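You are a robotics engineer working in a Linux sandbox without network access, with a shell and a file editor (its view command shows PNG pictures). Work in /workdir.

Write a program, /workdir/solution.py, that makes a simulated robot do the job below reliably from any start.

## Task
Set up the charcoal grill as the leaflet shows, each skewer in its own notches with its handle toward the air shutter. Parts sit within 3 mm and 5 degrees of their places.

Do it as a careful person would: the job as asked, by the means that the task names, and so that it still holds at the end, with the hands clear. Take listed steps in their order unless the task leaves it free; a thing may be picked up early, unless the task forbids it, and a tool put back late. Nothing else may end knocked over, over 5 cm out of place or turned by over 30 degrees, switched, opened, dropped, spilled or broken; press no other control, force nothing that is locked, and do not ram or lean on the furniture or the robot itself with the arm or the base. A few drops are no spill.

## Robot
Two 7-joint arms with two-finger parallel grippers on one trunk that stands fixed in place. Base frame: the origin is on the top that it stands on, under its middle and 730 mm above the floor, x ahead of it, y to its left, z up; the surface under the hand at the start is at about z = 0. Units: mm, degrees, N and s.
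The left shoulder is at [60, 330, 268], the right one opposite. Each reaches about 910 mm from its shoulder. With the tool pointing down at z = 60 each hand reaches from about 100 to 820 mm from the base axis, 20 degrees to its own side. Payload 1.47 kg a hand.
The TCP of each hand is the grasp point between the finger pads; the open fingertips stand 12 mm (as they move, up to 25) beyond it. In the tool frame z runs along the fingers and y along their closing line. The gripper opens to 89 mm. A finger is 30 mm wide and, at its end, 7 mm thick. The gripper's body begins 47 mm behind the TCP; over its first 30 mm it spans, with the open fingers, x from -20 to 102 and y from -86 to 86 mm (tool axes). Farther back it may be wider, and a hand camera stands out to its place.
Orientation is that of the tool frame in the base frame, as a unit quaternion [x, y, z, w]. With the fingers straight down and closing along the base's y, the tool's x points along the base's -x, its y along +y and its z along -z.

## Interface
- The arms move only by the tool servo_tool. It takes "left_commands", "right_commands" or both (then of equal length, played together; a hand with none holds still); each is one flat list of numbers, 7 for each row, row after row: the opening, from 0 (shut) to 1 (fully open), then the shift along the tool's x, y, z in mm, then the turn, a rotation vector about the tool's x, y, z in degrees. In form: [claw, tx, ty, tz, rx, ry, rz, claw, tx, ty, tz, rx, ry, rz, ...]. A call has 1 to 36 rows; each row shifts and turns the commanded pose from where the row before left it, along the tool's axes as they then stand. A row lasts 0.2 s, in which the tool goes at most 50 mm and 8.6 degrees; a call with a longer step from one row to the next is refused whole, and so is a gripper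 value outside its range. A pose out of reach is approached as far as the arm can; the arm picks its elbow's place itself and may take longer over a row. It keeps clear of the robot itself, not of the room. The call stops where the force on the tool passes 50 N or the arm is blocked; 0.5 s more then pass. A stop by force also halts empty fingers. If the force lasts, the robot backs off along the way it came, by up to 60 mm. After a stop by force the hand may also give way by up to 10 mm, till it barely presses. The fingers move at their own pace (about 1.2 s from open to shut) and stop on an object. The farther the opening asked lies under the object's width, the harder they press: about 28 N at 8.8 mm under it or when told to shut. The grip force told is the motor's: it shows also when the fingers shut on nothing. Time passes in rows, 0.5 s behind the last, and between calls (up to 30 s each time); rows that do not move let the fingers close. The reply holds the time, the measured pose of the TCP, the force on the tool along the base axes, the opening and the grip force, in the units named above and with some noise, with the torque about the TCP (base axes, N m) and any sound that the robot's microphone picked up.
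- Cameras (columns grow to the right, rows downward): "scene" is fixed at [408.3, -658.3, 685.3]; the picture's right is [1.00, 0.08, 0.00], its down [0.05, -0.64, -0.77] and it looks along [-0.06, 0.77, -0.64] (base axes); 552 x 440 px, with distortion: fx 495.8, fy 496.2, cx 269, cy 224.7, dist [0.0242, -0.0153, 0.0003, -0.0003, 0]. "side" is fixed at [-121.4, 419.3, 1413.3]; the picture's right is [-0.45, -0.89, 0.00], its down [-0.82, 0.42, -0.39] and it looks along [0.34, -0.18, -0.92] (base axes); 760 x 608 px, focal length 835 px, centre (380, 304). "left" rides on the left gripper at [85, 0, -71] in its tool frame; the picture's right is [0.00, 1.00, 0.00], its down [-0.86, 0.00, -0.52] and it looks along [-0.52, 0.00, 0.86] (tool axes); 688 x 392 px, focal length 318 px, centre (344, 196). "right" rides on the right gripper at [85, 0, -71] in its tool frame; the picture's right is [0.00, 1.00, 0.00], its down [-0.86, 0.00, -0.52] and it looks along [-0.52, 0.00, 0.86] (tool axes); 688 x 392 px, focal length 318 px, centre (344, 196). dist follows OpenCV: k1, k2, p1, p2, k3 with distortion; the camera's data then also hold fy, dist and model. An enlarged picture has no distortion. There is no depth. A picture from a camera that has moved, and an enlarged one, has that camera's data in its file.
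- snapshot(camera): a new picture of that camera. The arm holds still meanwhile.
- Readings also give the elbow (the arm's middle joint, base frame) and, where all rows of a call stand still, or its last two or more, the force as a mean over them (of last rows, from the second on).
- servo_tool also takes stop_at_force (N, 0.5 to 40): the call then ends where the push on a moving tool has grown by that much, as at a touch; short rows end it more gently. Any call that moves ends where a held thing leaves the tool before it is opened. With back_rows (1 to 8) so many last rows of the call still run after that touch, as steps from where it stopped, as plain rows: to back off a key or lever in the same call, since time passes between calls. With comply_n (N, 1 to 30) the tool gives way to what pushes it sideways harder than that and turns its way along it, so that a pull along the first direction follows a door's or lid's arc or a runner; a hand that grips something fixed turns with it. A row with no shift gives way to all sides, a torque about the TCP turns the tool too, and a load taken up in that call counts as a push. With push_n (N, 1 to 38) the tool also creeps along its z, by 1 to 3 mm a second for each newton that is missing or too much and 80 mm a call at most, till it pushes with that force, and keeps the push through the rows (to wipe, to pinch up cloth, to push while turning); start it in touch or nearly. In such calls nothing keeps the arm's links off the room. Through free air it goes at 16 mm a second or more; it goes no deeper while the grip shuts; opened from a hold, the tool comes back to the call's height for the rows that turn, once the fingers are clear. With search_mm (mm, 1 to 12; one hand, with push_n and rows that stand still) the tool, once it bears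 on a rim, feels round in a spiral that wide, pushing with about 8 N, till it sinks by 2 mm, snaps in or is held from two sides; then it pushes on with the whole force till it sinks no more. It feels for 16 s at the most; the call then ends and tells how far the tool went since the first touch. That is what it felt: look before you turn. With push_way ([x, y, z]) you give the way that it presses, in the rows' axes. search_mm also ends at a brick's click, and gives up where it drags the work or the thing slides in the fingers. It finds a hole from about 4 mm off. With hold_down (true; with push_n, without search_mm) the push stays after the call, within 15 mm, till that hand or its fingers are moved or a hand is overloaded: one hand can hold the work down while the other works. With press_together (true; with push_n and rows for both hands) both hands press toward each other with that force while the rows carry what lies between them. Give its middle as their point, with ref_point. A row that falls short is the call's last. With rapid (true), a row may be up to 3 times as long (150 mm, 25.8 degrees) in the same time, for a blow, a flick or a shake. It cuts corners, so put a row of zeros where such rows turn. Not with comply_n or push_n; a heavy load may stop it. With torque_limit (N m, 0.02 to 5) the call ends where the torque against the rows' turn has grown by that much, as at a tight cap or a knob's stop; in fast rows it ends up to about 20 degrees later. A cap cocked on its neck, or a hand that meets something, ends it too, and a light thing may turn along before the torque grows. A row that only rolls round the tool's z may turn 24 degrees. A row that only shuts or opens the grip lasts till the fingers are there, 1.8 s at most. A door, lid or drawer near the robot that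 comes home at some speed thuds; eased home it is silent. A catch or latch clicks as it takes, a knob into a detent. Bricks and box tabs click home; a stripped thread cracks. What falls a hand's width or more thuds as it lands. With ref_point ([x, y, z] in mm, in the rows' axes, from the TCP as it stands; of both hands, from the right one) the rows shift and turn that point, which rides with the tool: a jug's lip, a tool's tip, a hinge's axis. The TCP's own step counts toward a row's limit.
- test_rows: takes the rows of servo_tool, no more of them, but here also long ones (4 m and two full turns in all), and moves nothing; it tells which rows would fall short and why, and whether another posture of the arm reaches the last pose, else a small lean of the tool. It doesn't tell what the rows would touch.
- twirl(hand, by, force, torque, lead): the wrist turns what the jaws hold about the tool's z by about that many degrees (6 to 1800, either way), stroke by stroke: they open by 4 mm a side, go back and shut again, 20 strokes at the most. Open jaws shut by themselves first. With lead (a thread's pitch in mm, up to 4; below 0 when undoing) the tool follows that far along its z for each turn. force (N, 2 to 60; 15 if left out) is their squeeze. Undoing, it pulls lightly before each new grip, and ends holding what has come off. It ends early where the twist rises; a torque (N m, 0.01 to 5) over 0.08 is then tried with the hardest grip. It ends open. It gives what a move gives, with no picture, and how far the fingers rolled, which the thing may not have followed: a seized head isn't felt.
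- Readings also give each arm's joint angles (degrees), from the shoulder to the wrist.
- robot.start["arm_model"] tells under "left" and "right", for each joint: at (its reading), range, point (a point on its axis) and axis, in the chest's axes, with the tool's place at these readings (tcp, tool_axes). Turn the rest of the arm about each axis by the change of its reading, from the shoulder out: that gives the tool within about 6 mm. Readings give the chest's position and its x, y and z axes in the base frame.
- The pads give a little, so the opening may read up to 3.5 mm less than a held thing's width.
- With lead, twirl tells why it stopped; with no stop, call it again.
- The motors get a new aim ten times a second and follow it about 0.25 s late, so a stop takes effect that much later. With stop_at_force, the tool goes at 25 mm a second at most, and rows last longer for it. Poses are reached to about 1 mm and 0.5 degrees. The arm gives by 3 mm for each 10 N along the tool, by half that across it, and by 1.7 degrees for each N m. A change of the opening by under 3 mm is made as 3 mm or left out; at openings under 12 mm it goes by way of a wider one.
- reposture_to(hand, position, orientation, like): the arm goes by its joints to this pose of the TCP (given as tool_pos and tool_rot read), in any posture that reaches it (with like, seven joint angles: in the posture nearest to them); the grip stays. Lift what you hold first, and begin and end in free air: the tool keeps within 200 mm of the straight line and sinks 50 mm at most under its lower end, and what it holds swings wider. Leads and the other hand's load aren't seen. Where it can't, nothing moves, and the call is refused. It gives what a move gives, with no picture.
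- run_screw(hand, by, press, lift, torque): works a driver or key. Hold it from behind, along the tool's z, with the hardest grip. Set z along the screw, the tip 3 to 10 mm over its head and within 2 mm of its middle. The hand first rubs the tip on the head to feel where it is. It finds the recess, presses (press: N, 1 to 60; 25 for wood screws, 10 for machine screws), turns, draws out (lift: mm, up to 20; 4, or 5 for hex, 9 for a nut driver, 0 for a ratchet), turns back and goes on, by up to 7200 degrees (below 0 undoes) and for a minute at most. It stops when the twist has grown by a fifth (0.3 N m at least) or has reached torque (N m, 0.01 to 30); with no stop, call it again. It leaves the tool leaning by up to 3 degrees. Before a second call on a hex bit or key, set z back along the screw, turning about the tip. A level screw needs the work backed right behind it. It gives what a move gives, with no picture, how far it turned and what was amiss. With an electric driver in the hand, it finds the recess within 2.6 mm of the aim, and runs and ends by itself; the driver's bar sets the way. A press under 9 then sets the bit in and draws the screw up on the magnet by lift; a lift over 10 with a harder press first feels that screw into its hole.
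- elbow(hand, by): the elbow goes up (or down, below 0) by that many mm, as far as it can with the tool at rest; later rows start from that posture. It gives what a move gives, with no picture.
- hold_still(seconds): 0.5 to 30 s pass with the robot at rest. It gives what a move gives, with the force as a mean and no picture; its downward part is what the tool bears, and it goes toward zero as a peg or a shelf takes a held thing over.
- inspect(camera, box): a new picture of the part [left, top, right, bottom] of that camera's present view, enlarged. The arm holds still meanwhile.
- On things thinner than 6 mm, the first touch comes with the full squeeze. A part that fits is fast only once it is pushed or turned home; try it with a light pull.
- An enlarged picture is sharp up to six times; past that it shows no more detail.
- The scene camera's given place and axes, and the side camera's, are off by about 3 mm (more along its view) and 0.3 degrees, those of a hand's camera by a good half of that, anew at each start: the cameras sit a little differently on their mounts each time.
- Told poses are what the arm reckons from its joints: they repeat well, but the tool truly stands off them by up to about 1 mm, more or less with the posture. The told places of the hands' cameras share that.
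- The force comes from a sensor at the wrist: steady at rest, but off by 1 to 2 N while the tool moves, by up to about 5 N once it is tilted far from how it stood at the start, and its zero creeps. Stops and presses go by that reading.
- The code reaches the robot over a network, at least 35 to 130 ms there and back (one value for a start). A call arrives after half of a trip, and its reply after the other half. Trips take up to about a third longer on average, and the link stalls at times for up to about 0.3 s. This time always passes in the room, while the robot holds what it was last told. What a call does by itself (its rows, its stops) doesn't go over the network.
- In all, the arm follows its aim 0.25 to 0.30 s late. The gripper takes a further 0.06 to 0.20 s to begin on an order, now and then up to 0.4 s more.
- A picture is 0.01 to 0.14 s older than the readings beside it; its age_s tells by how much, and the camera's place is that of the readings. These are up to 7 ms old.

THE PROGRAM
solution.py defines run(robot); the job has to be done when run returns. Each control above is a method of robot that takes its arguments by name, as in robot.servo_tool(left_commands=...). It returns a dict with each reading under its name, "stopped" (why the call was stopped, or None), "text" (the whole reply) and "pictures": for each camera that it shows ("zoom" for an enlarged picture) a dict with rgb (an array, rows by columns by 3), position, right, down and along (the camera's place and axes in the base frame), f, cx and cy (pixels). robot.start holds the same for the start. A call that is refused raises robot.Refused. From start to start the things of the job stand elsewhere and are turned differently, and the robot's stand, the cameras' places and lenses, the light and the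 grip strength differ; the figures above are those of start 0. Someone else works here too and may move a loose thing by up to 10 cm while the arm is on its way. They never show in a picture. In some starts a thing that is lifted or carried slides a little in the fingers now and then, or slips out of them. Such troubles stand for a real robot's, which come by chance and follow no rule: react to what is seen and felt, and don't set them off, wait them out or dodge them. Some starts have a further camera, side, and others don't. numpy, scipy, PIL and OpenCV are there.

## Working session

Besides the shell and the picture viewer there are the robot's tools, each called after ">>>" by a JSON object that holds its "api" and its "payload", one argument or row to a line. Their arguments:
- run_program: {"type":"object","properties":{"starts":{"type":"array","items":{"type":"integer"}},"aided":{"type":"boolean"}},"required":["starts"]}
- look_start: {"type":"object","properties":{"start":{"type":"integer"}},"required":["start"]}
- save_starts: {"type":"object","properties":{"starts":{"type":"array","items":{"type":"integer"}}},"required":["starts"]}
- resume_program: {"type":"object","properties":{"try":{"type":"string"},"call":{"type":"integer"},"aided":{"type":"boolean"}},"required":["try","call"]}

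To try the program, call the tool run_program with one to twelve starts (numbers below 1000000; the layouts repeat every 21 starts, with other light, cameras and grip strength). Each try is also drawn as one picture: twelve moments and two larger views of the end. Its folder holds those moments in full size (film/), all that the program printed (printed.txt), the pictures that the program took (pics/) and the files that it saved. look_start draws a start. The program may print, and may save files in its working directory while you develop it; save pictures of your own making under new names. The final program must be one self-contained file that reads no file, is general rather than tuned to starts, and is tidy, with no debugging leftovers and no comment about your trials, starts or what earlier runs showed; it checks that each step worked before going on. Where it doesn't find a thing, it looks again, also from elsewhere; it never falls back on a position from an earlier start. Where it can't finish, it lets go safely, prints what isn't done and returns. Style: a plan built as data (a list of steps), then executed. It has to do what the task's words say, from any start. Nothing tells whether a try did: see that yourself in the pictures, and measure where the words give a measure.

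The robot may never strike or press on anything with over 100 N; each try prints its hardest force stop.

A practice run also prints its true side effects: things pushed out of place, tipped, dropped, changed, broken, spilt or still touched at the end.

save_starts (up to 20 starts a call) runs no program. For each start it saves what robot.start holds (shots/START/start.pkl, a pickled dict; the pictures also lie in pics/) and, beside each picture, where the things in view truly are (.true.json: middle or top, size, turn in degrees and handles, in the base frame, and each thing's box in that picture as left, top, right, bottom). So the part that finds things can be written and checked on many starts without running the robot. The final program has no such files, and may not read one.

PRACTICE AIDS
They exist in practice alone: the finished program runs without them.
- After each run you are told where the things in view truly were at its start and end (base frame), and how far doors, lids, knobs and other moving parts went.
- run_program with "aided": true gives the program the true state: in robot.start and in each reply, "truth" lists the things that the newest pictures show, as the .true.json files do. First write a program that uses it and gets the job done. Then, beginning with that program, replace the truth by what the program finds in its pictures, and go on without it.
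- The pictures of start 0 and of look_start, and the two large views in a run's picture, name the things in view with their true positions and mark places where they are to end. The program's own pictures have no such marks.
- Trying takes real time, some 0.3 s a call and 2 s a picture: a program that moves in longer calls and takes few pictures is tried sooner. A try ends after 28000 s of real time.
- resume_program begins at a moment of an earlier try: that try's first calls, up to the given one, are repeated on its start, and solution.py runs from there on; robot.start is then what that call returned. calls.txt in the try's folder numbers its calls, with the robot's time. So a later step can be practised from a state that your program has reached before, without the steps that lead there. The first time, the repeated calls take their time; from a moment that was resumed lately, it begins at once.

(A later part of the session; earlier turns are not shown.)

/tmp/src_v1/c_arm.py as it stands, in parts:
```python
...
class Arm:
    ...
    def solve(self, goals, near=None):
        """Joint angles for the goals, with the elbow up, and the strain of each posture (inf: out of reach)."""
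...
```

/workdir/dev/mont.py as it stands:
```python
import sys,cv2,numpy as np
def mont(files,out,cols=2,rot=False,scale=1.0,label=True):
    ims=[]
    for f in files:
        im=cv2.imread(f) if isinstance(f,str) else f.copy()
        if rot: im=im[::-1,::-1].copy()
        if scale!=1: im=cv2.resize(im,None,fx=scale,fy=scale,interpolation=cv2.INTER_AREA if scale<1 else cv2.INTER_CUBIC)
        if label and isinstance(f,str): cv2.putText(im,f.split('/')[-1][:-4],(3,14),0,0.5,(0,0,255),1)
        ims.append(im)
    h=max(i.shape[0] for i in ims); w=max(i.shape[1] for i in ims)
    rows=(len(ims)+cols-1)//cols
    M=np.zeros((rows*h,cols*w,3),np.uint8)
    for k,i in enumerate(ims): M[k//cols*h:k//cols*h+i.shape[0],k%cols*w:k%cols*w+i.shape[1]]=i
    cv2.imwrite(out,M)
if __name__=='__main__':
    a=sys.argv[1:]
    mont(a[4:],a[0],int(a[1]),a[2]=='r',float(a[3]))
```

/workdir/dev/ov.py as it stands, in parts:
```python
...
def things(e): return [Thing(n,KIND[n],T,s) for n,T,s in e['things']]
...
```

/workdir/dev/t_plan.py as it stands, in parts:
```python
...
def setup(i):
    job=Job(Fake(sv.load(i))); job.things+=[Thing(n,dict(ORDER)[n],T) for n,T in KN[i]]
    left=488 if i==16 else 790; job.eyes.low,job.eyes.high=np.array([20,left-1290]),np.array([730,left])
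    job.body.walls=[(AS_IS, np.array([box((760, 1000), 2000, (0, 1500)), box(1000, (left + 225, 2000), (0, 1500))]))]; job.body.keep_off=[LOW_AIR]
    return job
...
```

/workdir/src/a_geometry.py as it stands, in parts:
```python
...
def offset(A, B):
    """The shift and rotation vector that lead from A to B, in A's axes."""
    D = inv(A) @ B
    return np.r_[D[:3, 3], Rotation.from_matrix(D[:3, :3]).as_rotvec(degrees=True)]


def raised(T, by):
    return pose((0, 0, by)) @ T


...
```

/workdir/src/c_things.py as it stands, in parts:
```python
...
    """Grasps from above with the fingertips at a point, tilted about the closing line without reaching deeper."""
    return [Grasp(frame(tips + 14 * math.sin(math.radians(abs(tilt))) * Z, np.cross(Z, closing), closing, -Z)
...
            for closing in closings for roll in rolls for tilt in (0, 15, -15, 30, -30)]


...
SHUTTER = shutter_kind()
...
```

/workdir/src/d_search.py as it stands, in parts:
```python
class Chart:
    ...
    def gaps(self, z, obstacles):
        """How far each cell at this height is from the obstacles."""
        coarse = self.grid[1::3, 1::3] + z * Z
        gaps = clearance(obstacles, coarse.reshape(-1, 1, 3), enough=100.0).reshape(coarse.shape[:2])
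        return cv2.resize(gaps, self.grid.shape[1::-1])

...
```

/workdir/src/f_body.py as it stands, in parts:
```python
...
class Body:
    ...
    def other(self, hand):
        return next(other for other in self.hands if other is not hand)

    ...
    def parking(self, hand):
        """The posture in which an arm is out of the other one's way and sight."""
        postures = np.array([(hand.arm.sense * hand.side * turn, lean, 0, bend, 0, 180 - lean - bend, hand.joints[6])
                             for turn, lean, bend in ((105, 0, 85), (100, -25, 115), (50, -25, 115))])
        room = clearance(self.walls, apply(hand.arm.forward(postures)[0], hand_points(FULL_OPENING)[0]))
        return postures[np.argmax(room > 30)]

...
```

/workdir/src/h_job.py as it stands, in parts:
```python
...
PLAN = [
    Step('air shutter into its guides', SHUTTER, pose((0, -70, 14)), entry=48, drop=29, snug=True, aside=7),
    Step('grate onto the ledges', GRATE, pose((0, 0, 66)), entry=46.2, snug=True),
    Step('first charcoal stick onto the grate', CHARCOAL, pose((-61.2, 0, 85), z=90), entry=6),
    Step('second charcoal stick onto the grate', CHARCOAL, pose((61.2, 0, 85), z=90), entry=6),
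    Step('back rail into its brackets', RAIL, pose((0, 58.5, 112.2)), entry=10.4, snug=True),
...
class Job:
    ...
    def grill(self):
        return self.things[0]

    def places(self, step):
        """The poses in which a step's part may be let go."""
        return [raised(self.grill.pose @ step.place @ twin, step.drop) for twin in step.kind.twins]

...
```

```bash
cd /workdir; cat > dev/t5.py <<'E'
from t_plan import *
job=setup(16); G=job.grill.pose
for t in job.things: print(t.name, offset(G,t.pose)[[0,1,2,5]].round())
job=setup(11); b=job.body; T=job.places(PLAN[0])[0]; th=job.things[-1]
for h in b.hands:
  for g in SHUTTER.grasps[:3]:
    q,st=h.arm.solve(T@g.tool)
    for up in (0,60,117):
        q,st=h.arm.solve(raised(T@g.tool,up),q); print(h.name,up,st.round(1),b.gaps(h,q,75,b.parking(b.other(h)),[th]).T.round(),q.round())
E
dev/py dev/t5.py; python3 dev/mont.py v/a.png 3 n 1 shots/16/pics/000_scene.png shots/11/pics/000_scene.png shots/12/pics/000_scene.png
```

```text
clay table grill [ 0. -0.  0.  0.]
leaflet [-285.  220.    5.    3.]
rail holder [-333.   51.    0.    5.]
shutter stand [194. 168.   0.   5.]
skewer plate [282.  25.   0.   5.]
iron fire grate [-308. -168.    1.   80.]
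pepper skewer [419.  10.  19. -43.]
chicken skewer [ 283. -106.   13.   -2.]
meatball skewer [ 195.  -18.   21. -175.]
notched rail [-219.  156.    0. -177.]
notched rail [  -3. -164.   -0.   11.]
charcoal stick [327. 234.  13. -36.]
charcoal stick [ 95. 344.  13.  87.]
air shutter [-32. 264.   3.  37.]
left 0 [inf] [[ 38.  40. 452.]] [[ 17. -50.  -6. 181. -73.  14.  82.]]
left 60 [inf] [[ 40.  40. 448.]] [[ 28. -68.  -5. 181. -43.  33.  57.]]
left 117 [0.8] [[ 40.  40. 448.]] [[ 30. -72.  -1. 176. -33.  43.  49.]]
left 0 [inf] [[-44. -63. 399.]] [[-175. -116.  -66.  181.  -29.  178. -161.]]
left 60 [inf] [[-14. -35. 397.]] [[-148. -116.   13.  177.  -58.  178. -232.]]
left 117 [inf] [[ 35. -35. 353.]] [[-175. -116.  -11.  181. -112.  161. -290.]]
left 0 [inf] [[ -2. -68. 310.]] [[-175. -116.  -73.  181. -122.  153. -258.]]
left 60 [inf] [[ 40. -46. 306.]] [[-175. -116.  -41.  181. -127.  162. -282.]]
left 117 [inf] [[ 40. -38. 341.]] [[-175. -116.  -22.  181. -129.  164. -296.]]
right 0 [0.4] [[ 4. 15. 37.]] [[ 74.  31.  -0.  98. -55.  51. 109.]]
right 60 [0.3] [[40. 28. 19.]] [[ 75.  26.   0.  96. -51.  56. 102.]]
right 117 [0.3] [[40. 30. 20.]] [[ 75.  23.   0.  93. -47.  61.  96.]]
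right 0 [0.5] [[ 6. -3. 39.]] [[ 77.  32.  -0.  99. -65.  55. 118.]]
right 60 [0.5] [[40.  6. 10.]] [[ 77.  27.   0.  98. -61.  58. 111.]]
right 117 [0.4] [[40. 20.  1.]] [[ 78.  23.   0.  95. -57.  62. 105.]]
right 0 [0.7] [[  4. -14.  51.]] [[ 79.  34.  -0.  99. -73.  60. 125.]]
right 60 [0.6] [[ 40. -14.  14.]] [[ 79.  28.   0.  99. -70.  62. 119.]]
right 117 [0.5] [[40.  9. -7.]] [[ 80.  24.   0.  97. -67.  64. 112.]]
```

View /workdir/v/a.png

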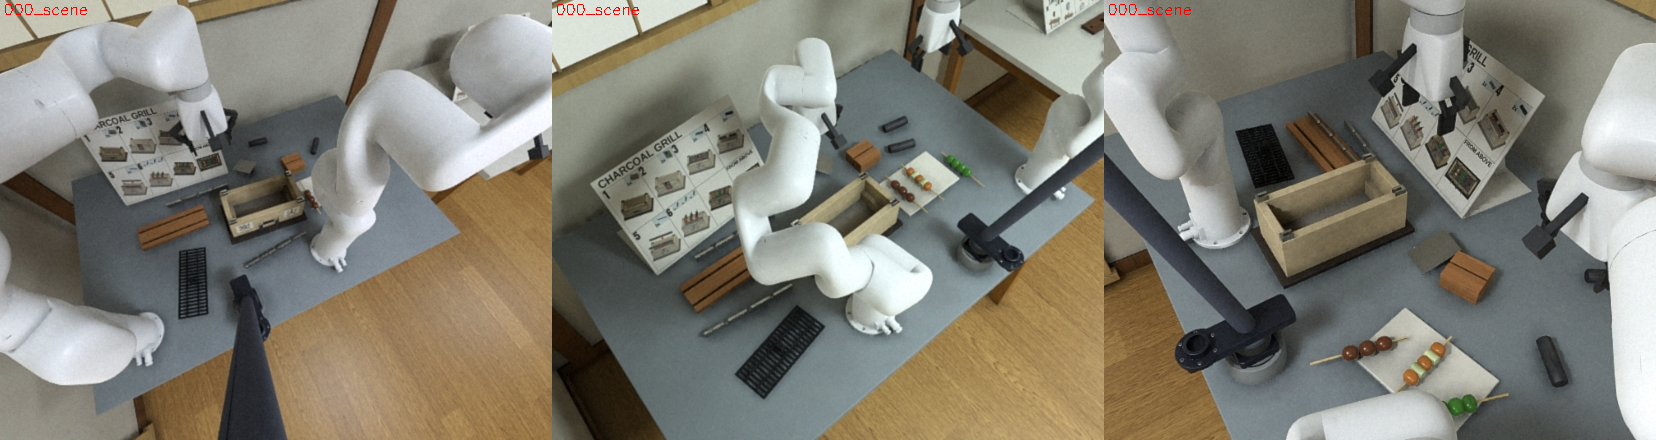

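```bash
cd /workdir; ls; ls dev src 2>/dev/null; wc -l src/*.py dev/src/*.py 2>/dev/null
```

```text
dev
pics
runs
shots
solution.py
src
start0
v
dev:
base.py
build.py
ed.py
g1.py
g_fing.py
g_grill.py
g_parts.py
geofit.py
grillpar.pkl
hooks.py
k0.py
known.pkl
leaf.py
leaf2.py
lib.py
mk_known.py
mont.py
mounts.pkl
ov.py
py
res.py
rp.py
survey_tail.py
sv.py
t0.py
t1.py
t2.py
t3.py
t4.py
t5.py
t_find.py
t_plan.py
tr.py
x1.py
x2.py
x3.py

src:
a_geometry.py
b_shapes.py
c_arm.py
c_things.py
d_search.py
d_vision.py
f_body.py
g_scene.py
h_job.py
  122 src/a_geometry.py
  108 src/b_shapes.py
  119 src/c_arm.py
  160 src/c_things.py
  180 src/d_search.py
  177 src/d_vision.py
  198 src/f_body.py
  125 src/g_scene.py
  312 src/h_job.py
 1501 total
```

```bash
cd /workdir; cat src/a_geometry.py src/b_shapes.py src/c_arm.py src/c_things.py
```

```text
import copy
import itertools
import math
from collections import Counter
from contextlib import suppress
from dataclasses import dataclass
from functools import cached_property, lru_cache

import cv2
import numpy as np
from numpy.linalg import inv, norm
from scipy.spatial.transform import Rotation


# ---------------------------------------------------------------- geometry (mm, degrees; poses are 4 x 4)

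def unit(v):
    v = np.asarray(v, float)
    return v / np.maximum(norm(v, axis=-1, keepdims=True), 1e-9)


def pose(at=(0, 0, 0), x=0.0, y=0.0, z=0.0):
    """The pose at a point, turned about the fixed x, y and z axes in that order."""
    T = np.eye(4)
    T[:3, :3] = Rotation.from_euler('xyz', [x, y, z], degrees=True).as_matrix()
    T[:3, 3] = at
    return T


X, Y, Z = np.eye(3)
AS_IS, HALF_TURN = pose(), pose(z=180)


def frame(at, *axes):
    """The pose at a point whose axes are nearest to the three given ones."""
    u, _, vt = np.linalg.svd(np.column_stack(axes))
    T = np.eye(4)
    T[:3, :3], T[:3, 3] = u @ vt, at
    return T


def nudge(step):
    """The pose made of a shift and a rotation vector in degrees."""
    T = np.eye(4)
    T[:3, :3], T[:3, 3] = Rotation.from_rotvec(step[3:], degrees=True).as_matrix(), step[:3]
    return T


def offset(A, B):
    """The shift and rotation vector that lead from A to B, in A's axes."""
    D = inv(A) @ B
    return np.r_[D[:3, 3], Rotation.from_matrix(D[:3, :3]).as_rotvec(degrees=True)]


def raised(T, by):
    return pose((0, 0, by)) @ T


def apply(T, points):
    return np.asarray(points, float) @ np.swapaxes(T[..., :3, :3], -1, -2) + (T[:3, 3] if T.ndim == 2 else T[:, None, :3, 3])


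def heading(v):
    return math.degrees(math.atan2(v[1], v[0]))


def box(x, y, z, bevel=0.0):
    """A box from its three ranges; a single number is a range to both sides of zero."""
    ranges = np.array([(-r, r) if np.isscalar(r) else sorted(r) for r in (x, y, z)], float)
    return np.r_[ranges.mean(1), np.ptp(ranges, axis=1) / 2, bevel]


def mirrored(b, axes):
    """A box together with its mirror images along the named axes."""
    signs = itertools.product(*[(1, -1) if a in axes else (1,) for a in 'xyz'])
    return [np.r_[b[:3] * s, b[3:]] for s in signs]


def distance_to(boxes, points):
    """Signed distance from each point to the nearest of the boxes."""
    q = np.abs(points[..., None, :] - boxes[:, :3]) - boxes[:, 3:6]
    return (norm(np.maximum(q, 0), axis=-1) + np.minimum(q.max(-1), 0)).min(-1)


def hidden_by(boxes, points, eye, grow=0.0):
    """Which of the points the boxes hide from the eye."""
    ray = (eye - points)[:, None, :]
    ray = np.where(np.abs(ray) < 1e-6, 1e-6, ray)
    middle, half = (boxes[:, :3] - points[:, None, :]) / ray, (boxes[:, 3:6] + grow) / np.abs(ray)
    return (np.maximum((middle - half).max(-1), 0) < np.minimum((middle + half).min(-1), 1)).any(-1)


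def surface_points(boxes, spacing):
    points = []
    for b in boxes:
        grid = np.stack(np.meshgrid(*[np.linspace(-1, 1, int(2 * h / spacing) + 2) for h in b[3:6]]), -1).reshape(-1, 3)
        points.append(b[:3] + b[3:6] * grid[np.abs(grid).max(1) > 0.999])
    return np.vstack(points)


def clearance(obstacles, points, radii=0.0, enough=40.0):
    """For each row of points, how far they all stay from the obstacles, each a pose and its boxes."""
    radii = np.broadcast_to(radii, points.shape[:2])
    middles = points.mean(1)
    spans = (norm(points - middles[:, None], axis=-1) + radii).max(1)
    least = np.full(len(points), enough)
    for T, boxes in obstacles:
        low, high = (boxes[:, :3] - boxes[:, 3:6]).min(0), (boxes[:, :3] + boxes[:, 3:6]).max(0)
        bounds, back = np.r_[(low + high) / 2, (high - low) / 2][None], inv(T)
        rows = np.flatnonzero(distance_to(bounds, apply(back, middles)) - spans < least)
        if len(rows):
            local = apply(back, points[rows])
            gaps = distance_to(bounds, local) - radii[rows]
            near = gaps < least[rows, None]
            gaps[near] = distance_to(boxes, local[near]) - radii[rows][near]
            least[rows] = np.minimum(least[rows], gaps.min(1))
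    return least


def ball_gaps(points, radii, balls, sizes):
    """For each row of points, how far they all stay from the balls."""
    return ((norm(points[:, :, None] - balls, axis=-1) - sizes).min(2) - radii).min(1)


# ---------------------------------------------------------------- shapes

# Brightness, red over green and green over blue, as logarithms relative to the table: mean and spread.
COLOURS = {
    'table': ((0.0, 0.0, 0.0), (0.5, 0.04, 0.04)),
    'clay': ((0.2, 0.16, 0.25), (0.7, 0.06, 0.09)),
    'umber': ((-0.9, 0.17, 0.15), (0.6, 0.09, 0.12)),
    'wood': ((-0.1, 0.39, 0.43), (0.6, 0.08, 0.1)),
    'white': ((0.6, 0.06, 0.06), (0.3, 0.05, 0.06)),
    'steel': ((0.1, 0.07, 0.09), (0.8, 0.04, 0.05)),
    'polished': ((0.35, 0.04, 0.04), (0.7, 0.05, 0.08)),
    'iron': ((-1.4, 0.02, -0.01), (0.5, 0.1, 0.1)),
    'coal': ((-0.85, 0.04, -0.01), (0.35, 0.06, 0.06)),
    'rubber': ((-1.0, 0.06, 0.07), (0.5, 0.1, 0.1)),
    'bamboo': ((0.3, 0.15, 0.28), (0.5, 0.07, 0.12)),
    'chicken': ((-0.15, 0.52, 0.74), (0.5, 0.1, 0.14)),
    'leek': ((0.35, 0.0, 0.31), (0.5, 0.06, 0.1)),
    'pepper': ((-0.45, -0.52, 0.88), (0.6, 0.16, 0.3)),
    'meat': ((-0.65, 0.54, 0.42), (0.4, 0.1, 0.12)),
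}
PALETTE = np.array(list(COLOURS.values()), np.float32)
ROUND = 2.5     # an edge with a larger radius shows only as a silhouette


def likeness(colours, kind):
    """How well colours match the palette's entry, from 0 to 1."""
    return 1 / (1 + (((colours - PALETTE[kind, 0]) / PALETTE[kind, 1]) ** 2).sum(-1) / 4) ** 2


def edge(start, end, normals, radius=0.0, spacing=3.0):
    """Samples along an edge between two faces: centre of its rounding, direction, both normals, radius."""
    length = norm(end - start)
    count = max(1, int(length / spacing)) if length > 2 else 0
    inset = radius * (normals[0] + normals[1]) / (1 + normals[0] @ normals[1])
    rows = np.tile(np.r_[start - inset, unit(end - start), normals[0], normals[1], radius], (count, 1))
    rows[:, :3] += (np.arange(count)[:, None] + 0.5) / max(count, 1) * (end - start)
    return rows


def prism(corners, y, radius=0.0):
    """The edges of a polygon in the x-z plane (corners anticlockwise) drawn out over the range y."""
    corners = np.array([(x, 0, z) for x, z in corners], float)
    ends = np.array([(0, y[0], 0), (0, y[1], 0)], float)
    sides = unit(np.roll(corners, -1, 0) - corners)
    normals = np.cross((0, 1, 0), sides)
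    rows = []
    for i, corner in enumerate(corners):
        if normals[i - 1] @ sides[i] < 0:
            rows.append(edge(corner + ends[0], corner + ends[1], (normals[i - 1], normals[i]), radius))
        for end, way in zip(ends, (-1, 1)):
            rows.append(edge(corner + end, corners[(i + 1) % len(corners)] + end, (normals[i], np.array([0, way, 0])), radius))
    return np.vstack(rows)


def box_edges(b):
    """The edges of a box; a well-rounded one is given by its outline from above."""
    (x0, y0, z0), (x1, y1, z1) = b[:3] - b[3:6], b[:3] + b[3:6]
    if b[6] < ROUND:
        return prism([(x0, z0), (x1, z0), (x1, z1), (x0, z1)], (y0, y1), b[6])
    turns, up = np.radians(np.arange(7.5, 360, 15)), np.array([0, 0, 1])
    out = np.c_[np.cos(turns), np.sin(turns), 0 * turns]
    return np.c_[b[:3] + np.sign(out) * (b[3:6] - b[6]), np.cross(up, out), unit(0.2 * out + up), unit(0.2 * out - up),
                 np.full(len(out), b[6])]


class Shape:
    """A rigid thing made of pieces: a colour, its boxes and, where those are too coarse, its true edges."""

    def __init__(self, *pieces, bulk=()):
        kinds = [list(COLOURS).index(piece[0]) for piece in pieces]
        self.boxes = np.array([b for piece in pieces for b in piece[1]] + list(bulk))
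        self.cores = self.boxes - 0.43 * self.boxes[:, 6:] * [0, 0, 0, 1, 1, 1, 0]
        self.points = surface_points(self.cores, 12)
        owners = np.repeat(kinds, [len(piece[1]) for piece in pieces])
        inner = self.cores[:len(owners)] - [0, 0, 0, 1.2, 1.2, 1.2, 0]
        faces = surface_points(inner, 2 + np.ptp(self.points, axis=0).max() / 50)
        self.faces = np.random.default_rng(0).permutation(faces)[:300]
        self.face_colours = owners[np.argmin([distance_to(b[None], self.faces) for b in inner], 0)]
        edges = [np.vstack(given or [self.without_seams(box_edges(b)) for b in solid]) for _, solid, *given in pieces]
        self.edges, self.colours = np.vstack(edges), np.repeat(kinds, [len(e) for e in edges])
        low, size = self.edges[:, :3].min(0), np.ptp(self.edges[:, :3], axis=0) + 1e-6
        flat = ((self.edges[:, :3] - low) / size - 0.5)[:, np.argsort(size)[1:]]
        self.sectors = np.rint(np.arctan2(*flat.T) / np.pi * 4).astype(int) % 8

    def without_seams(self, edges):
        """Leaves out the edges that lie inside the thing or where two of its boxes join flush."""
        centres, _, n1, n2, radius = np.split(edges, [3, 6, 9, 12], 1)
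        a, b, c = (distance_to(self.boxes, centres + (radius + 0.6) * way) < 0 for way in (n1 - n2, n2 - n1, n1 + n2))
        return edges[(radius[:, 0] > ROUND) | ~((a ^ b) & ~c | a & b)]

    def facing(self, eye):
        """Which of the face samples the eye sees."""
        return ~hidden_by(self.cores, self.faces + 2.5 * unit(eye - self.faces), eye)

    def outline(self, eye):
        """Each edge sample as the eye sees it: its point, the way out of the body, and whether it shows."""
        centres, along, n1, n2, radius = np.split(self.edges, [3, 6, 9, 12], 1)
        sight = eye - centres
        f1, f2 = (sight * n1).sum(1) > 0, (sight * n2).sum(1) > 0
        side = unit(np.cross(along, sight))
        side *= np.sign((side * (n1 + n2)).sum(1, keepdims=True))
        out = np.where((f1 ^ f2)[:, None], side, unit(n1 + n2))
        points = centres + radius * out
        shows = (f1 ^ f2) | f1 & (radius[:, 0] < ROUND)
        shows[shows] = ~hidden_by(self.cores, points[shows] + 0.1 * out[shows], eye)
        return points, side, shows


# ---------------------------------------------------------------- the robot's body

DOWN = pose(y=180)
CAMERA = frame([85, 0, -71], [0, 1, 0], [-.856, 0, -.517], [-.517, 0, .856])
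FULL_OPENING = 88.8
FOLDED = ((-30, 130), (-50, 140), (-10, 110), (-40, 110))       # shoulder and elbow angles that hold the hand high
EFFORT = np.array([1, 1.5, 1, 1.5, 0.7, 0.7, 0.4])              # how much a degree of each joint counts
TABLE = (np.eye(4), np.array([box(2000, 2000, (-200, 0))]))
TRUNK = (np.eye(4), np.array([box((-120, 55), 55, (0, 125)), box((-300, 30), 30, (0, 1200))]))


def fingertip(opening):
    """How far the fingertips stand beyond the TCP; they swing on 55 mm links."""
    return math.sqrt(55 ** 2 - (opening / 2 - 8.9) ** 2) - 30


def finger_boxes(opening):
    half, tip = opening / 2, fingertip(opening)
    return np.array(mirrored(box(15.5, (half, half + 7), (tip - 41, tip)), 'y')
                    + mirrored(box(12, (half, half + 14), (tip - 41, tip - 11)), 'y')
                    + mirrored(box(14, (max(half - 8, 3), half + 24), (-47, tip - 41)), 'y'))


def finger_shape():
    """The edges of the open fingers, in tool axes."""
    rows = []
    for side in (Y, -Y):
        for start, end, normals in (((15.5, 51.8, 2), (15.5, 51.8, 8), (X, side)), ((15.5, 46.8, 9.45), (15.5, 49.9, 9.45), (X, Z)),
                                    ((-11, 44.4, 9.85), (11, 44.4, 9.85), (-side, Z)), ((7, 59.1, -19), (7, 59.1, -3), (X, side)),
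                                    ((-14.15, 44.4, -22), (-14.15, 44.4, 6), (-side, -X))):
            rows.append(edge(start * (X + side + Z), end * (X + side + Z), normals, spacing=0.8))
    return Shape(('rubber', [box(2, 2, 2)], *rows))


@lru_cache(None)
def hand_points(opening):
    """Points over the gripper, in tool axes, with the room that each one needs."""
    elbow = 52 + 0.4 * opening
    body = mirrored(box(7, (40, elbow), (-80, -36 - 0.28 * opening)), 'y') + [
        box(27, 53, (-100, -46)), box(38, 53, (-150, -100)), box((-58, -30), 24, (-123, -84))]
    camera = apply(CAMERA, surface_points([box(15, 15, (-29, 0))], 15))
    fingers, rest = surface_points(finger_boxes(opening), 11), np.vstack([surface_points(body, 24), camera])
    return np.vstack([fingers, rest]), np.r_[np.zeros(len(fingers)), np.full(len(rest), 5.0)]


class Arm:
    """Kinematics of one arm, for many postures at once."""

    def __init__(self, model, chest):
        self.reading = np.array(model['at'])
        self.low, self.high = np.array(model['range']).T
        self.points, self.axes = np.array(model['point']) + chest, unit(model['axis'])
        self.tool = frame(np.array(model['tcp']) + chest, *model['tool_axes'])
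        self.shoulder, self.sense = self.points[0], np.sign(self.axes[0, 2])
        self.column = (pose(self.shoulder * [1, 1, 0]), np.array([box(64, 48, (0, 330)), box(48, 64, (0, 330))]))

    def forward(self, joints):
        """The tool's poses, and a point and the direction of every joint's axis."""
        turns = np.radians(np.atleast_2d(joints) - self.reading)[..., None, None]
        T = np.tile(np.eye(4), (len(turns), 1, 1))
        points, axes = [], []
        for i, (point, axis) in enumerate(zip(self.points, self.axes)):
            K, R = np.cross(np.eye(3), axis), T[:, :3, :3].copy()
            points.append(R @ point + T[:, :3, 3])
            axes.append(R @ axis)
            T[:, :3, :3] = R @ (np.eye(3) + np.sin(turns[:, i]) * K + (1 - np.cos(turns[:, i])) * (K @ K))
            T[:, :3, 3] = points[-1] - T[:, :3, :3] @ point
        return T @ self.tool, np.stack(points, 1), np.stack(axes, 1)

    def solve(self, goals, near=None):
        """Joint angles for the goals, with the elbow up, and the strain of each posture (inf: out of reach)."""
        goals = np.reshape(goals, (-1, 4, 4))
        if near is None:
            wrist = goals[:, :3, 3] - 247 * goals[:, :3, 2] - self.shoulder
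            q = np.tile([0., -20, 0, 120, 0, 80, 0], (len(goals), 1))
            q[:, 0] = self.sense * np.degrees(np.arctan2(wrist[:, 1], wrist[:, 0]))
            D = np.swapaxes(self.forward(q)[0][:, :3, :3], 1, 2) @ goals[:, :3, :3]
            q[:, 6] = self.sense * np.degrees(np.arctan2(D[:, 1, 0] - D[:, 0, 1], D[:, 0, 0] + D[:, 1, 1]))
        else:
            q = np.array(np.broadcast_to(near, (len(goals), 7)))
        for i in range(30):
            T, points, axes = self.forward(q)
            turn = Rotation.from_matrix(goals[:, :3, :3] @ np.swapaxes(T[:, :3, :3], 1, 2)).as_rotvec()
            error = np.hstack([goals[:, :3, 3] - T[:, :3, 3], 250 * turn])[..., None]
            Jt = np.radians(np.concatenate([np.cross(axes, T[:, None, :3, 3] - points), 250 * axes], 2))
            J = np.swapaxes(Jt, 1, 2)
            inverse = Jt @ inv(J @ Jt + 0.03 * np.eye(6))
            wish = (-q * [0, 0, 0.6, 0, 0, 0, 0] + 2 * (np.clip(q, self.low + 8, self.high - 8) - q) * [1, 1, 1, 1, 1, 1, 0])
            wish = wish[..., None] * (i < 25)
            step = (inverse @ (error - J @ wish) + wish)[..., 0]
            q += step / np.maximum(1, np.abs(step).max(1, keepdims=True) / 25)
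            q[:, :6] = np.clip(q[:, :6], self.low[:6], self.high[:6])
        if near is None:
            q[:, 6] = (q[:, 6] + 180) % 360 - 180
        spare = np.minimum(q - self.low, self.high - q)
        strain = ((np.maximum([30, 20, 30, 12, 30, 30, 35] - spare, 0) / [20, 12, 20, 8, 20, 20, 20]) ** 2).sum(1)
        strain += (np.maximum(50 - q[:, 3], 0) / 15) ** 2 + (np.maximum(25 - q[:, 5], 0) / 20) ** 2
        strain += (q[:, 2] / 60) ** 2 + (q[:, 4] / 90) ** 2
        reached = (norm(error[..., 0], axis=1) < 0.5) & (spare.min(1) > 1.5) & (spare[:, 6] > 10) & (q[:, 3] > 30)
        return q, np.where(reached, strain, np.inf)

    def link_spheres(self, joints):
        """The tool's poses, and balls that cover the arm from the upper arm to the gripper."""
        T, points, axes = self.forward(joints)
        shoulder, elbow, wrist = points[:, 1], points[:, 3], points[:, 5]
        forearm = axes[:, 4] * np.sign(((wrist - elbow) * axes[:, 4]).sum(1, keepdims=True))
        balls = [((shoulder + elbow) / 2, 100), (elbow, 110)]
        balls += [(wrist - back * forearm, radius) for back, radius in ((0, 75), (70, 80), (140, 85), (210, 75), (280, 80))]
        balls += [(T[:, :3, 3] - back * T[:, :3, 2], 52) for back in (170, 215, 260)]
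        return T, np.stack([b[0] for b in balls], 1), np.array([b[1] for b in balls], float)


def view(eye, target, toward):
    """The tool's pose that looks from eye at target, with the fingers on the side of the heading toward."""
    along = unit(np.subtract(target, eye))
    right = unit(np.cross(pose(z=toward)[:3, 0], along))
    return frame(eye, right, np.cross(along, right), along) @ inv(CAMERA)


# ---------------------------------------------------------------- the things of the job

def front_panel(x0, x1, z0, z1):
    """The edges of a label or an opening on the grill's front wall."""
    corners = np.array([(x0, -67.8, z0), (x1, -67.8, z0), (x1, -67.8, z1), (x0, -67.8, z1)])
    return np.vstack([edge(corners[i - 1], corners[i], (-Y, out)) for i, out in enumerate((-X, -Z, X, Z))])


def grill_shape():
    walls = mirrored(box(135, (49.4, 67.5), (14, 112.2), 1.5), 'y') + mirrored(box((116.8, 135), 52, (14, 112.2), 1.5), 'x')
    ledges = mirrored(box((102.7, 119), 52, (35, 66), 1.5), 'x')
    brackets = [b for x, y in (((108, 126), (51, 55.1)), ((108, 126), (62, 66.1)), ((126, 131.5), (51, 66.1)))
                for b in mirrored(box(x, y, (112.2, 122.6), 1), 'xy')]
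    guides = mirrored(box((23.8, 37.1), (-76.2, -72.5), (14, 62), 1), 'x') + mirrored(box((32.8, 37.1), (-72.5, -67.5), (14, 62), 1), 'x')
    return Shape(('clay', walls + ledges + [box(119, 52, (14, 35))]), ('umber', [box(150, (-90, 82), (3, 14), 1.5)]),
                 ('steel', brackets + guides), ('iron', [], front_panel(-21, 21, 37.8, 59.2)),
                 ('white', [], front_panel(58, 118, 41.3, 92.3), front_panel(-118, -58, 41.3, 92.3)))


def grate_shape():
    slits = [edge(np.array([x + 2.6 * side, y0, 6]), np.array([x + 2.6 * side, y1, 6]), (Z, -side * X), spacing=15)
             for x in np.linspace(-106.8, 106.8, 20) for side in (1, -1) for y0, y1 in ((-40, -22), (-10, 10), (22, 40))
             if abs(x) > 10]
    return Shape(('iron', [box(114.8, 47.4, (0, 6), 0.8), box(7, 8, (6, 32), 1)] + mirrored(box(109, (16, 20), (6, 11), 0.8), 'y')),
                 ('iron', [], *slits))


def rail_shape():
    notch = ((6.4, 24), (2.6, 20), (2.6, 16), (-2.6, 16), (-2.6, 20), (-6.4, 24))
    corners = [(-125, 0), (125, 0), (125, 24), *((at + x, z) for at in (65, 0, -65) for x, z in notch), (-125, 24)]
    teeth = mirrored(box((5, 60), 3, (16, 24), 0.4), 'x') + mirrored(box((70, 125), 3, (16, 24), 0.4), 'x')
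    return Shape(('steel', teeth + [box(125, 3, (0, 16), 0.4)], prism(corners, (-3, 3), 0.4)))


def charcoal_shape():
    turns = np.radians(np.arange(22.5, 360, 45))
    return Shape(('coal', [box(13, 42, 13, 9)], prism(14.07 * np.c_[np.cos(turns), np.sin(turns)], (-42.2, 42.2), 3)),
                 bulk=[box(8, 40.5, 8)])


def skewer_shape(food, middles, radius, half_length, *between):
    pieces = [box(radius, (y - half_length, y + half_length), radius, min(radius, half_length) - 0.3) for y in middles]
    return Shape((food, pieces), ('bamboo', [box(1.7, (-100, 72), 1.7, 0.6)]), *between, bulk=[box(6, 40, 6)])


def leaflet_shape():
    """The leaflet's board; only its lower part is looked for."""
    foot, rise = 210 * X, 180 * Y
    edges = edge(-foot, foot, (Z, -Y)), edge(foot, foot + rise, (Z, X)), edge(-foot, rise - foot, (Z, -X))
    return Shape(('white', [box(210, (0, 180), (-3, 0))], *edges), bulk=[box(209.5, (30, 300), (-58, -0.5))])


def slotted_shape(length, height, floor, lands):
    width = lands[-1][1]
    return Shape(('wood', [box(length, y, (floor, height), 0.8) for y in lands] + [box(length, width, (0, floor), 0.8)]),
                 bulk=[box(length - 1, width - 1, (-30, 1))])


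@dataclass(eq=False)
class Grasp:
    tool: np.ndarray                # the tool's pose in the thing's frame
    width: float                    # of the thing between the fingers
    cost: float
    shut: float = 0.0               # the opening that is asked to hold it

    @property
    def opening(self):
        return self.width + 11


def grasps(tips, closings, width, cost=0.0, rolls=(0,), shut=0.0):
    """Grasps from above with the fingertips at a point, tilted about the closing line without reaching deeper."""
    return [Grasp(frame(tips + 14 * math.sin(math.radians(abs(tilt))) * Z, np.cross(Z, closing), closing, -Z)
                  @ pose(x=roll, y=tilt) @ pose(-fingertip(width) * Z), width, cost + (tilt / 25) ** 2, shut)
            for closing in closings for roll in rolls for tilt in (0, 15, -15, 30, -30)]


@dataclass(eq=False)
class Kind:
    shape: Shape
    rests: tuple = (AS_IS,)         # how it may lie on a flat surface
    twins: tuple = (AS_IS,)         # poses in which it looks and works the same
    wobble: tuple = (0.1, 0.1)      # likely tilt about x and y of that surface, degrees
    levels: tuple = ()              # heights at which other things may lie on it
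    grasps: tuple = ()
    squeezed: Shape = None          # its shape between the fingers, if it is soft

    @property
    def tall(self):
        return np.ptp(self.shape.points, axis=0).min() > 45

    @property
    def radius(self):
        return norm(self.shape.points, axis=1).max()


@dataclass(eq=False)
class Thing:
    name: str
    kind: Kind
    pose: np.ndarray                # where it was last seen
    seated: bool = False            # it has been put into the grill

    @property
    def middle(self):
        return apply(self.pose, self.kind.shape.faces.mean(0))


def solids(things):
    """The things as obstacles and screens."""
    return [(thing.pose, thing.kind.shape.cores) for thing in things]


def skewer_kind(shape, holds, squeezed=None):
    return Kind(shape, tuple(pose((0, 0, 13), x=tilt) for tilt in (0, 10, -10)), wobble=(3, 0.01), grasps=holds, squeezed=squeezed)


def stick_grasps():
    """A firm skewer is held by its bare stick: best by the handle, with the camera over the food."""
    holds = grasps((0, -82, -6), [X], 3.4) + grasps((0, -92, -6), [X], 3.4, 2)
    for y in (-85, -66, 64):
        holds += grasps((0, y, -6), [X, -X], 3.4, ASIDE) + grasps((0, y, -4), [X, -X], 3.4, ASIDE + 2, (25, -25))
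    return holds


def soft_grasps():
    """Soft meat is crushed wherever the skewer is pinched hard, so two balls are held with about 4 N."""
    return [g for y in (-15, 15) for cost, rolls in ((0, [0]), (ASIDE, [20, -20])) for g in grasps((0, y, -7), [X, -X], 25, cost, rolls, 20)]


def shutter_kind():
    """The shutter is held by its side edges: best from behind and so high up that its foot can enter the guides."""
    rest = pose((0, 44, 1.4), x=72.8)
    holds = [Grasp(frame(corner, -Y, -X, -Z) @ pose(y=lean) @ pose((15.5, 0, -fingertip(64))), 64, ((lean - 50) / 12) ** 2)
             for lean, corner in ((42, (0, -3, 68)), (50, (0, -5.5, 66)), (58, (0, -9, 65)))]
    for y, z, cost, rolls in ((-36, 10, 0, [0]), (-15, 5, 0, [0]), (5, 3.5, 0, [0]), (22, 3, 2, [0]), (-25, 11, 3, [10, -10])):
        holds += [Grasp(inv(rest) @ g.tool, 64, g.cost) for g in grasps((0, y, z), [X, -X], 64, ASIDE + cost, rolls)]
    return Kind(Shape(('polished', [box(32, 1.5, (0, 92), 0.4)]), ('meat', [box(7, (-24.5, -1.5), (74, 88), 1.5)])),
                (rest,), wobble=(1, 1), grasps=holds)


ASIDE = 20      # the cost of a grasp that serves only to lay a thing out in the open
BOTH_WAYS = (AS_IS, HALF_TURN)
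GRILL = Kind(grill_shape())
LEAFLET = Kind(leaflet_shape(), (pose((0, 0, 5), x=60),))
HOLDER = Kind(slotted_shape(125, 17, 8, ((-45, -27.6), (-20.4, 20.4), (27.6, 45))), twins=BOTH_WAYS, levels=(8.5,))
STAND = Kind(slotted_shape(40, 40, 10, ((-35, -2.3), (2.3, 35))), twins=BOTH_WAYS)
PLATE = Kind(Shape(('white', [box(105, 70, (0, 9), 2)]), bulk=[box(102, 67, (-30, 1))]), twins=BOTH_WAYS, levels=(8.5,))
SHUTTER = shutter_kind()
GRATE = Kind(grate_shape(), twins=BOTH_WAYS, wobble=(0.5, 0.3),
             grasps=grasps((0, 0, 13), [X, -X], 14) + grasps((0, 0, 15), [Y, -Y], 16, cost=0.5))
CHARCOAL = Kind(charcoal_shape(), (pose((0, 0, 13)),), BOTH_WAYS, (1, 0.01), grasps=grasps((0, 0, -5), [X, -X], 26))
RAIL = Kind(rail_shape(), twins=BOTH_WAYS, wobble=(0.5, 0.2),
            grasps=[g for x in (0, 30, -30) for g in grasps((x, 0, 12), [Y, -Y], 6, cost=abs(x) / 20)])
LEEK = ('leek', mirrored(box(11, (10.5, 24.5), 7, 6.5), 'y'), np.zeros((0, 13)))
CHICKEN = skewer_kind(skewer_shape('chicken', (-35.2, 0, 35.2), 13.1, 10.6, LEEK), stick_grasps())
PEPPER = skewer_kind(skewer_shape('pepper', (-33.8, -11.3, 11.3, 33.8), 13, 11.5), stick_grasps())
MEATBALL = skewer_kind(skewer_shape('meat', (-30.2, 0, 30.2), 12.5, 14.2), soft_grasps(), skewer_shape('meat', (-30.2, 0, 30.2), 10.8, 14.2))
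```

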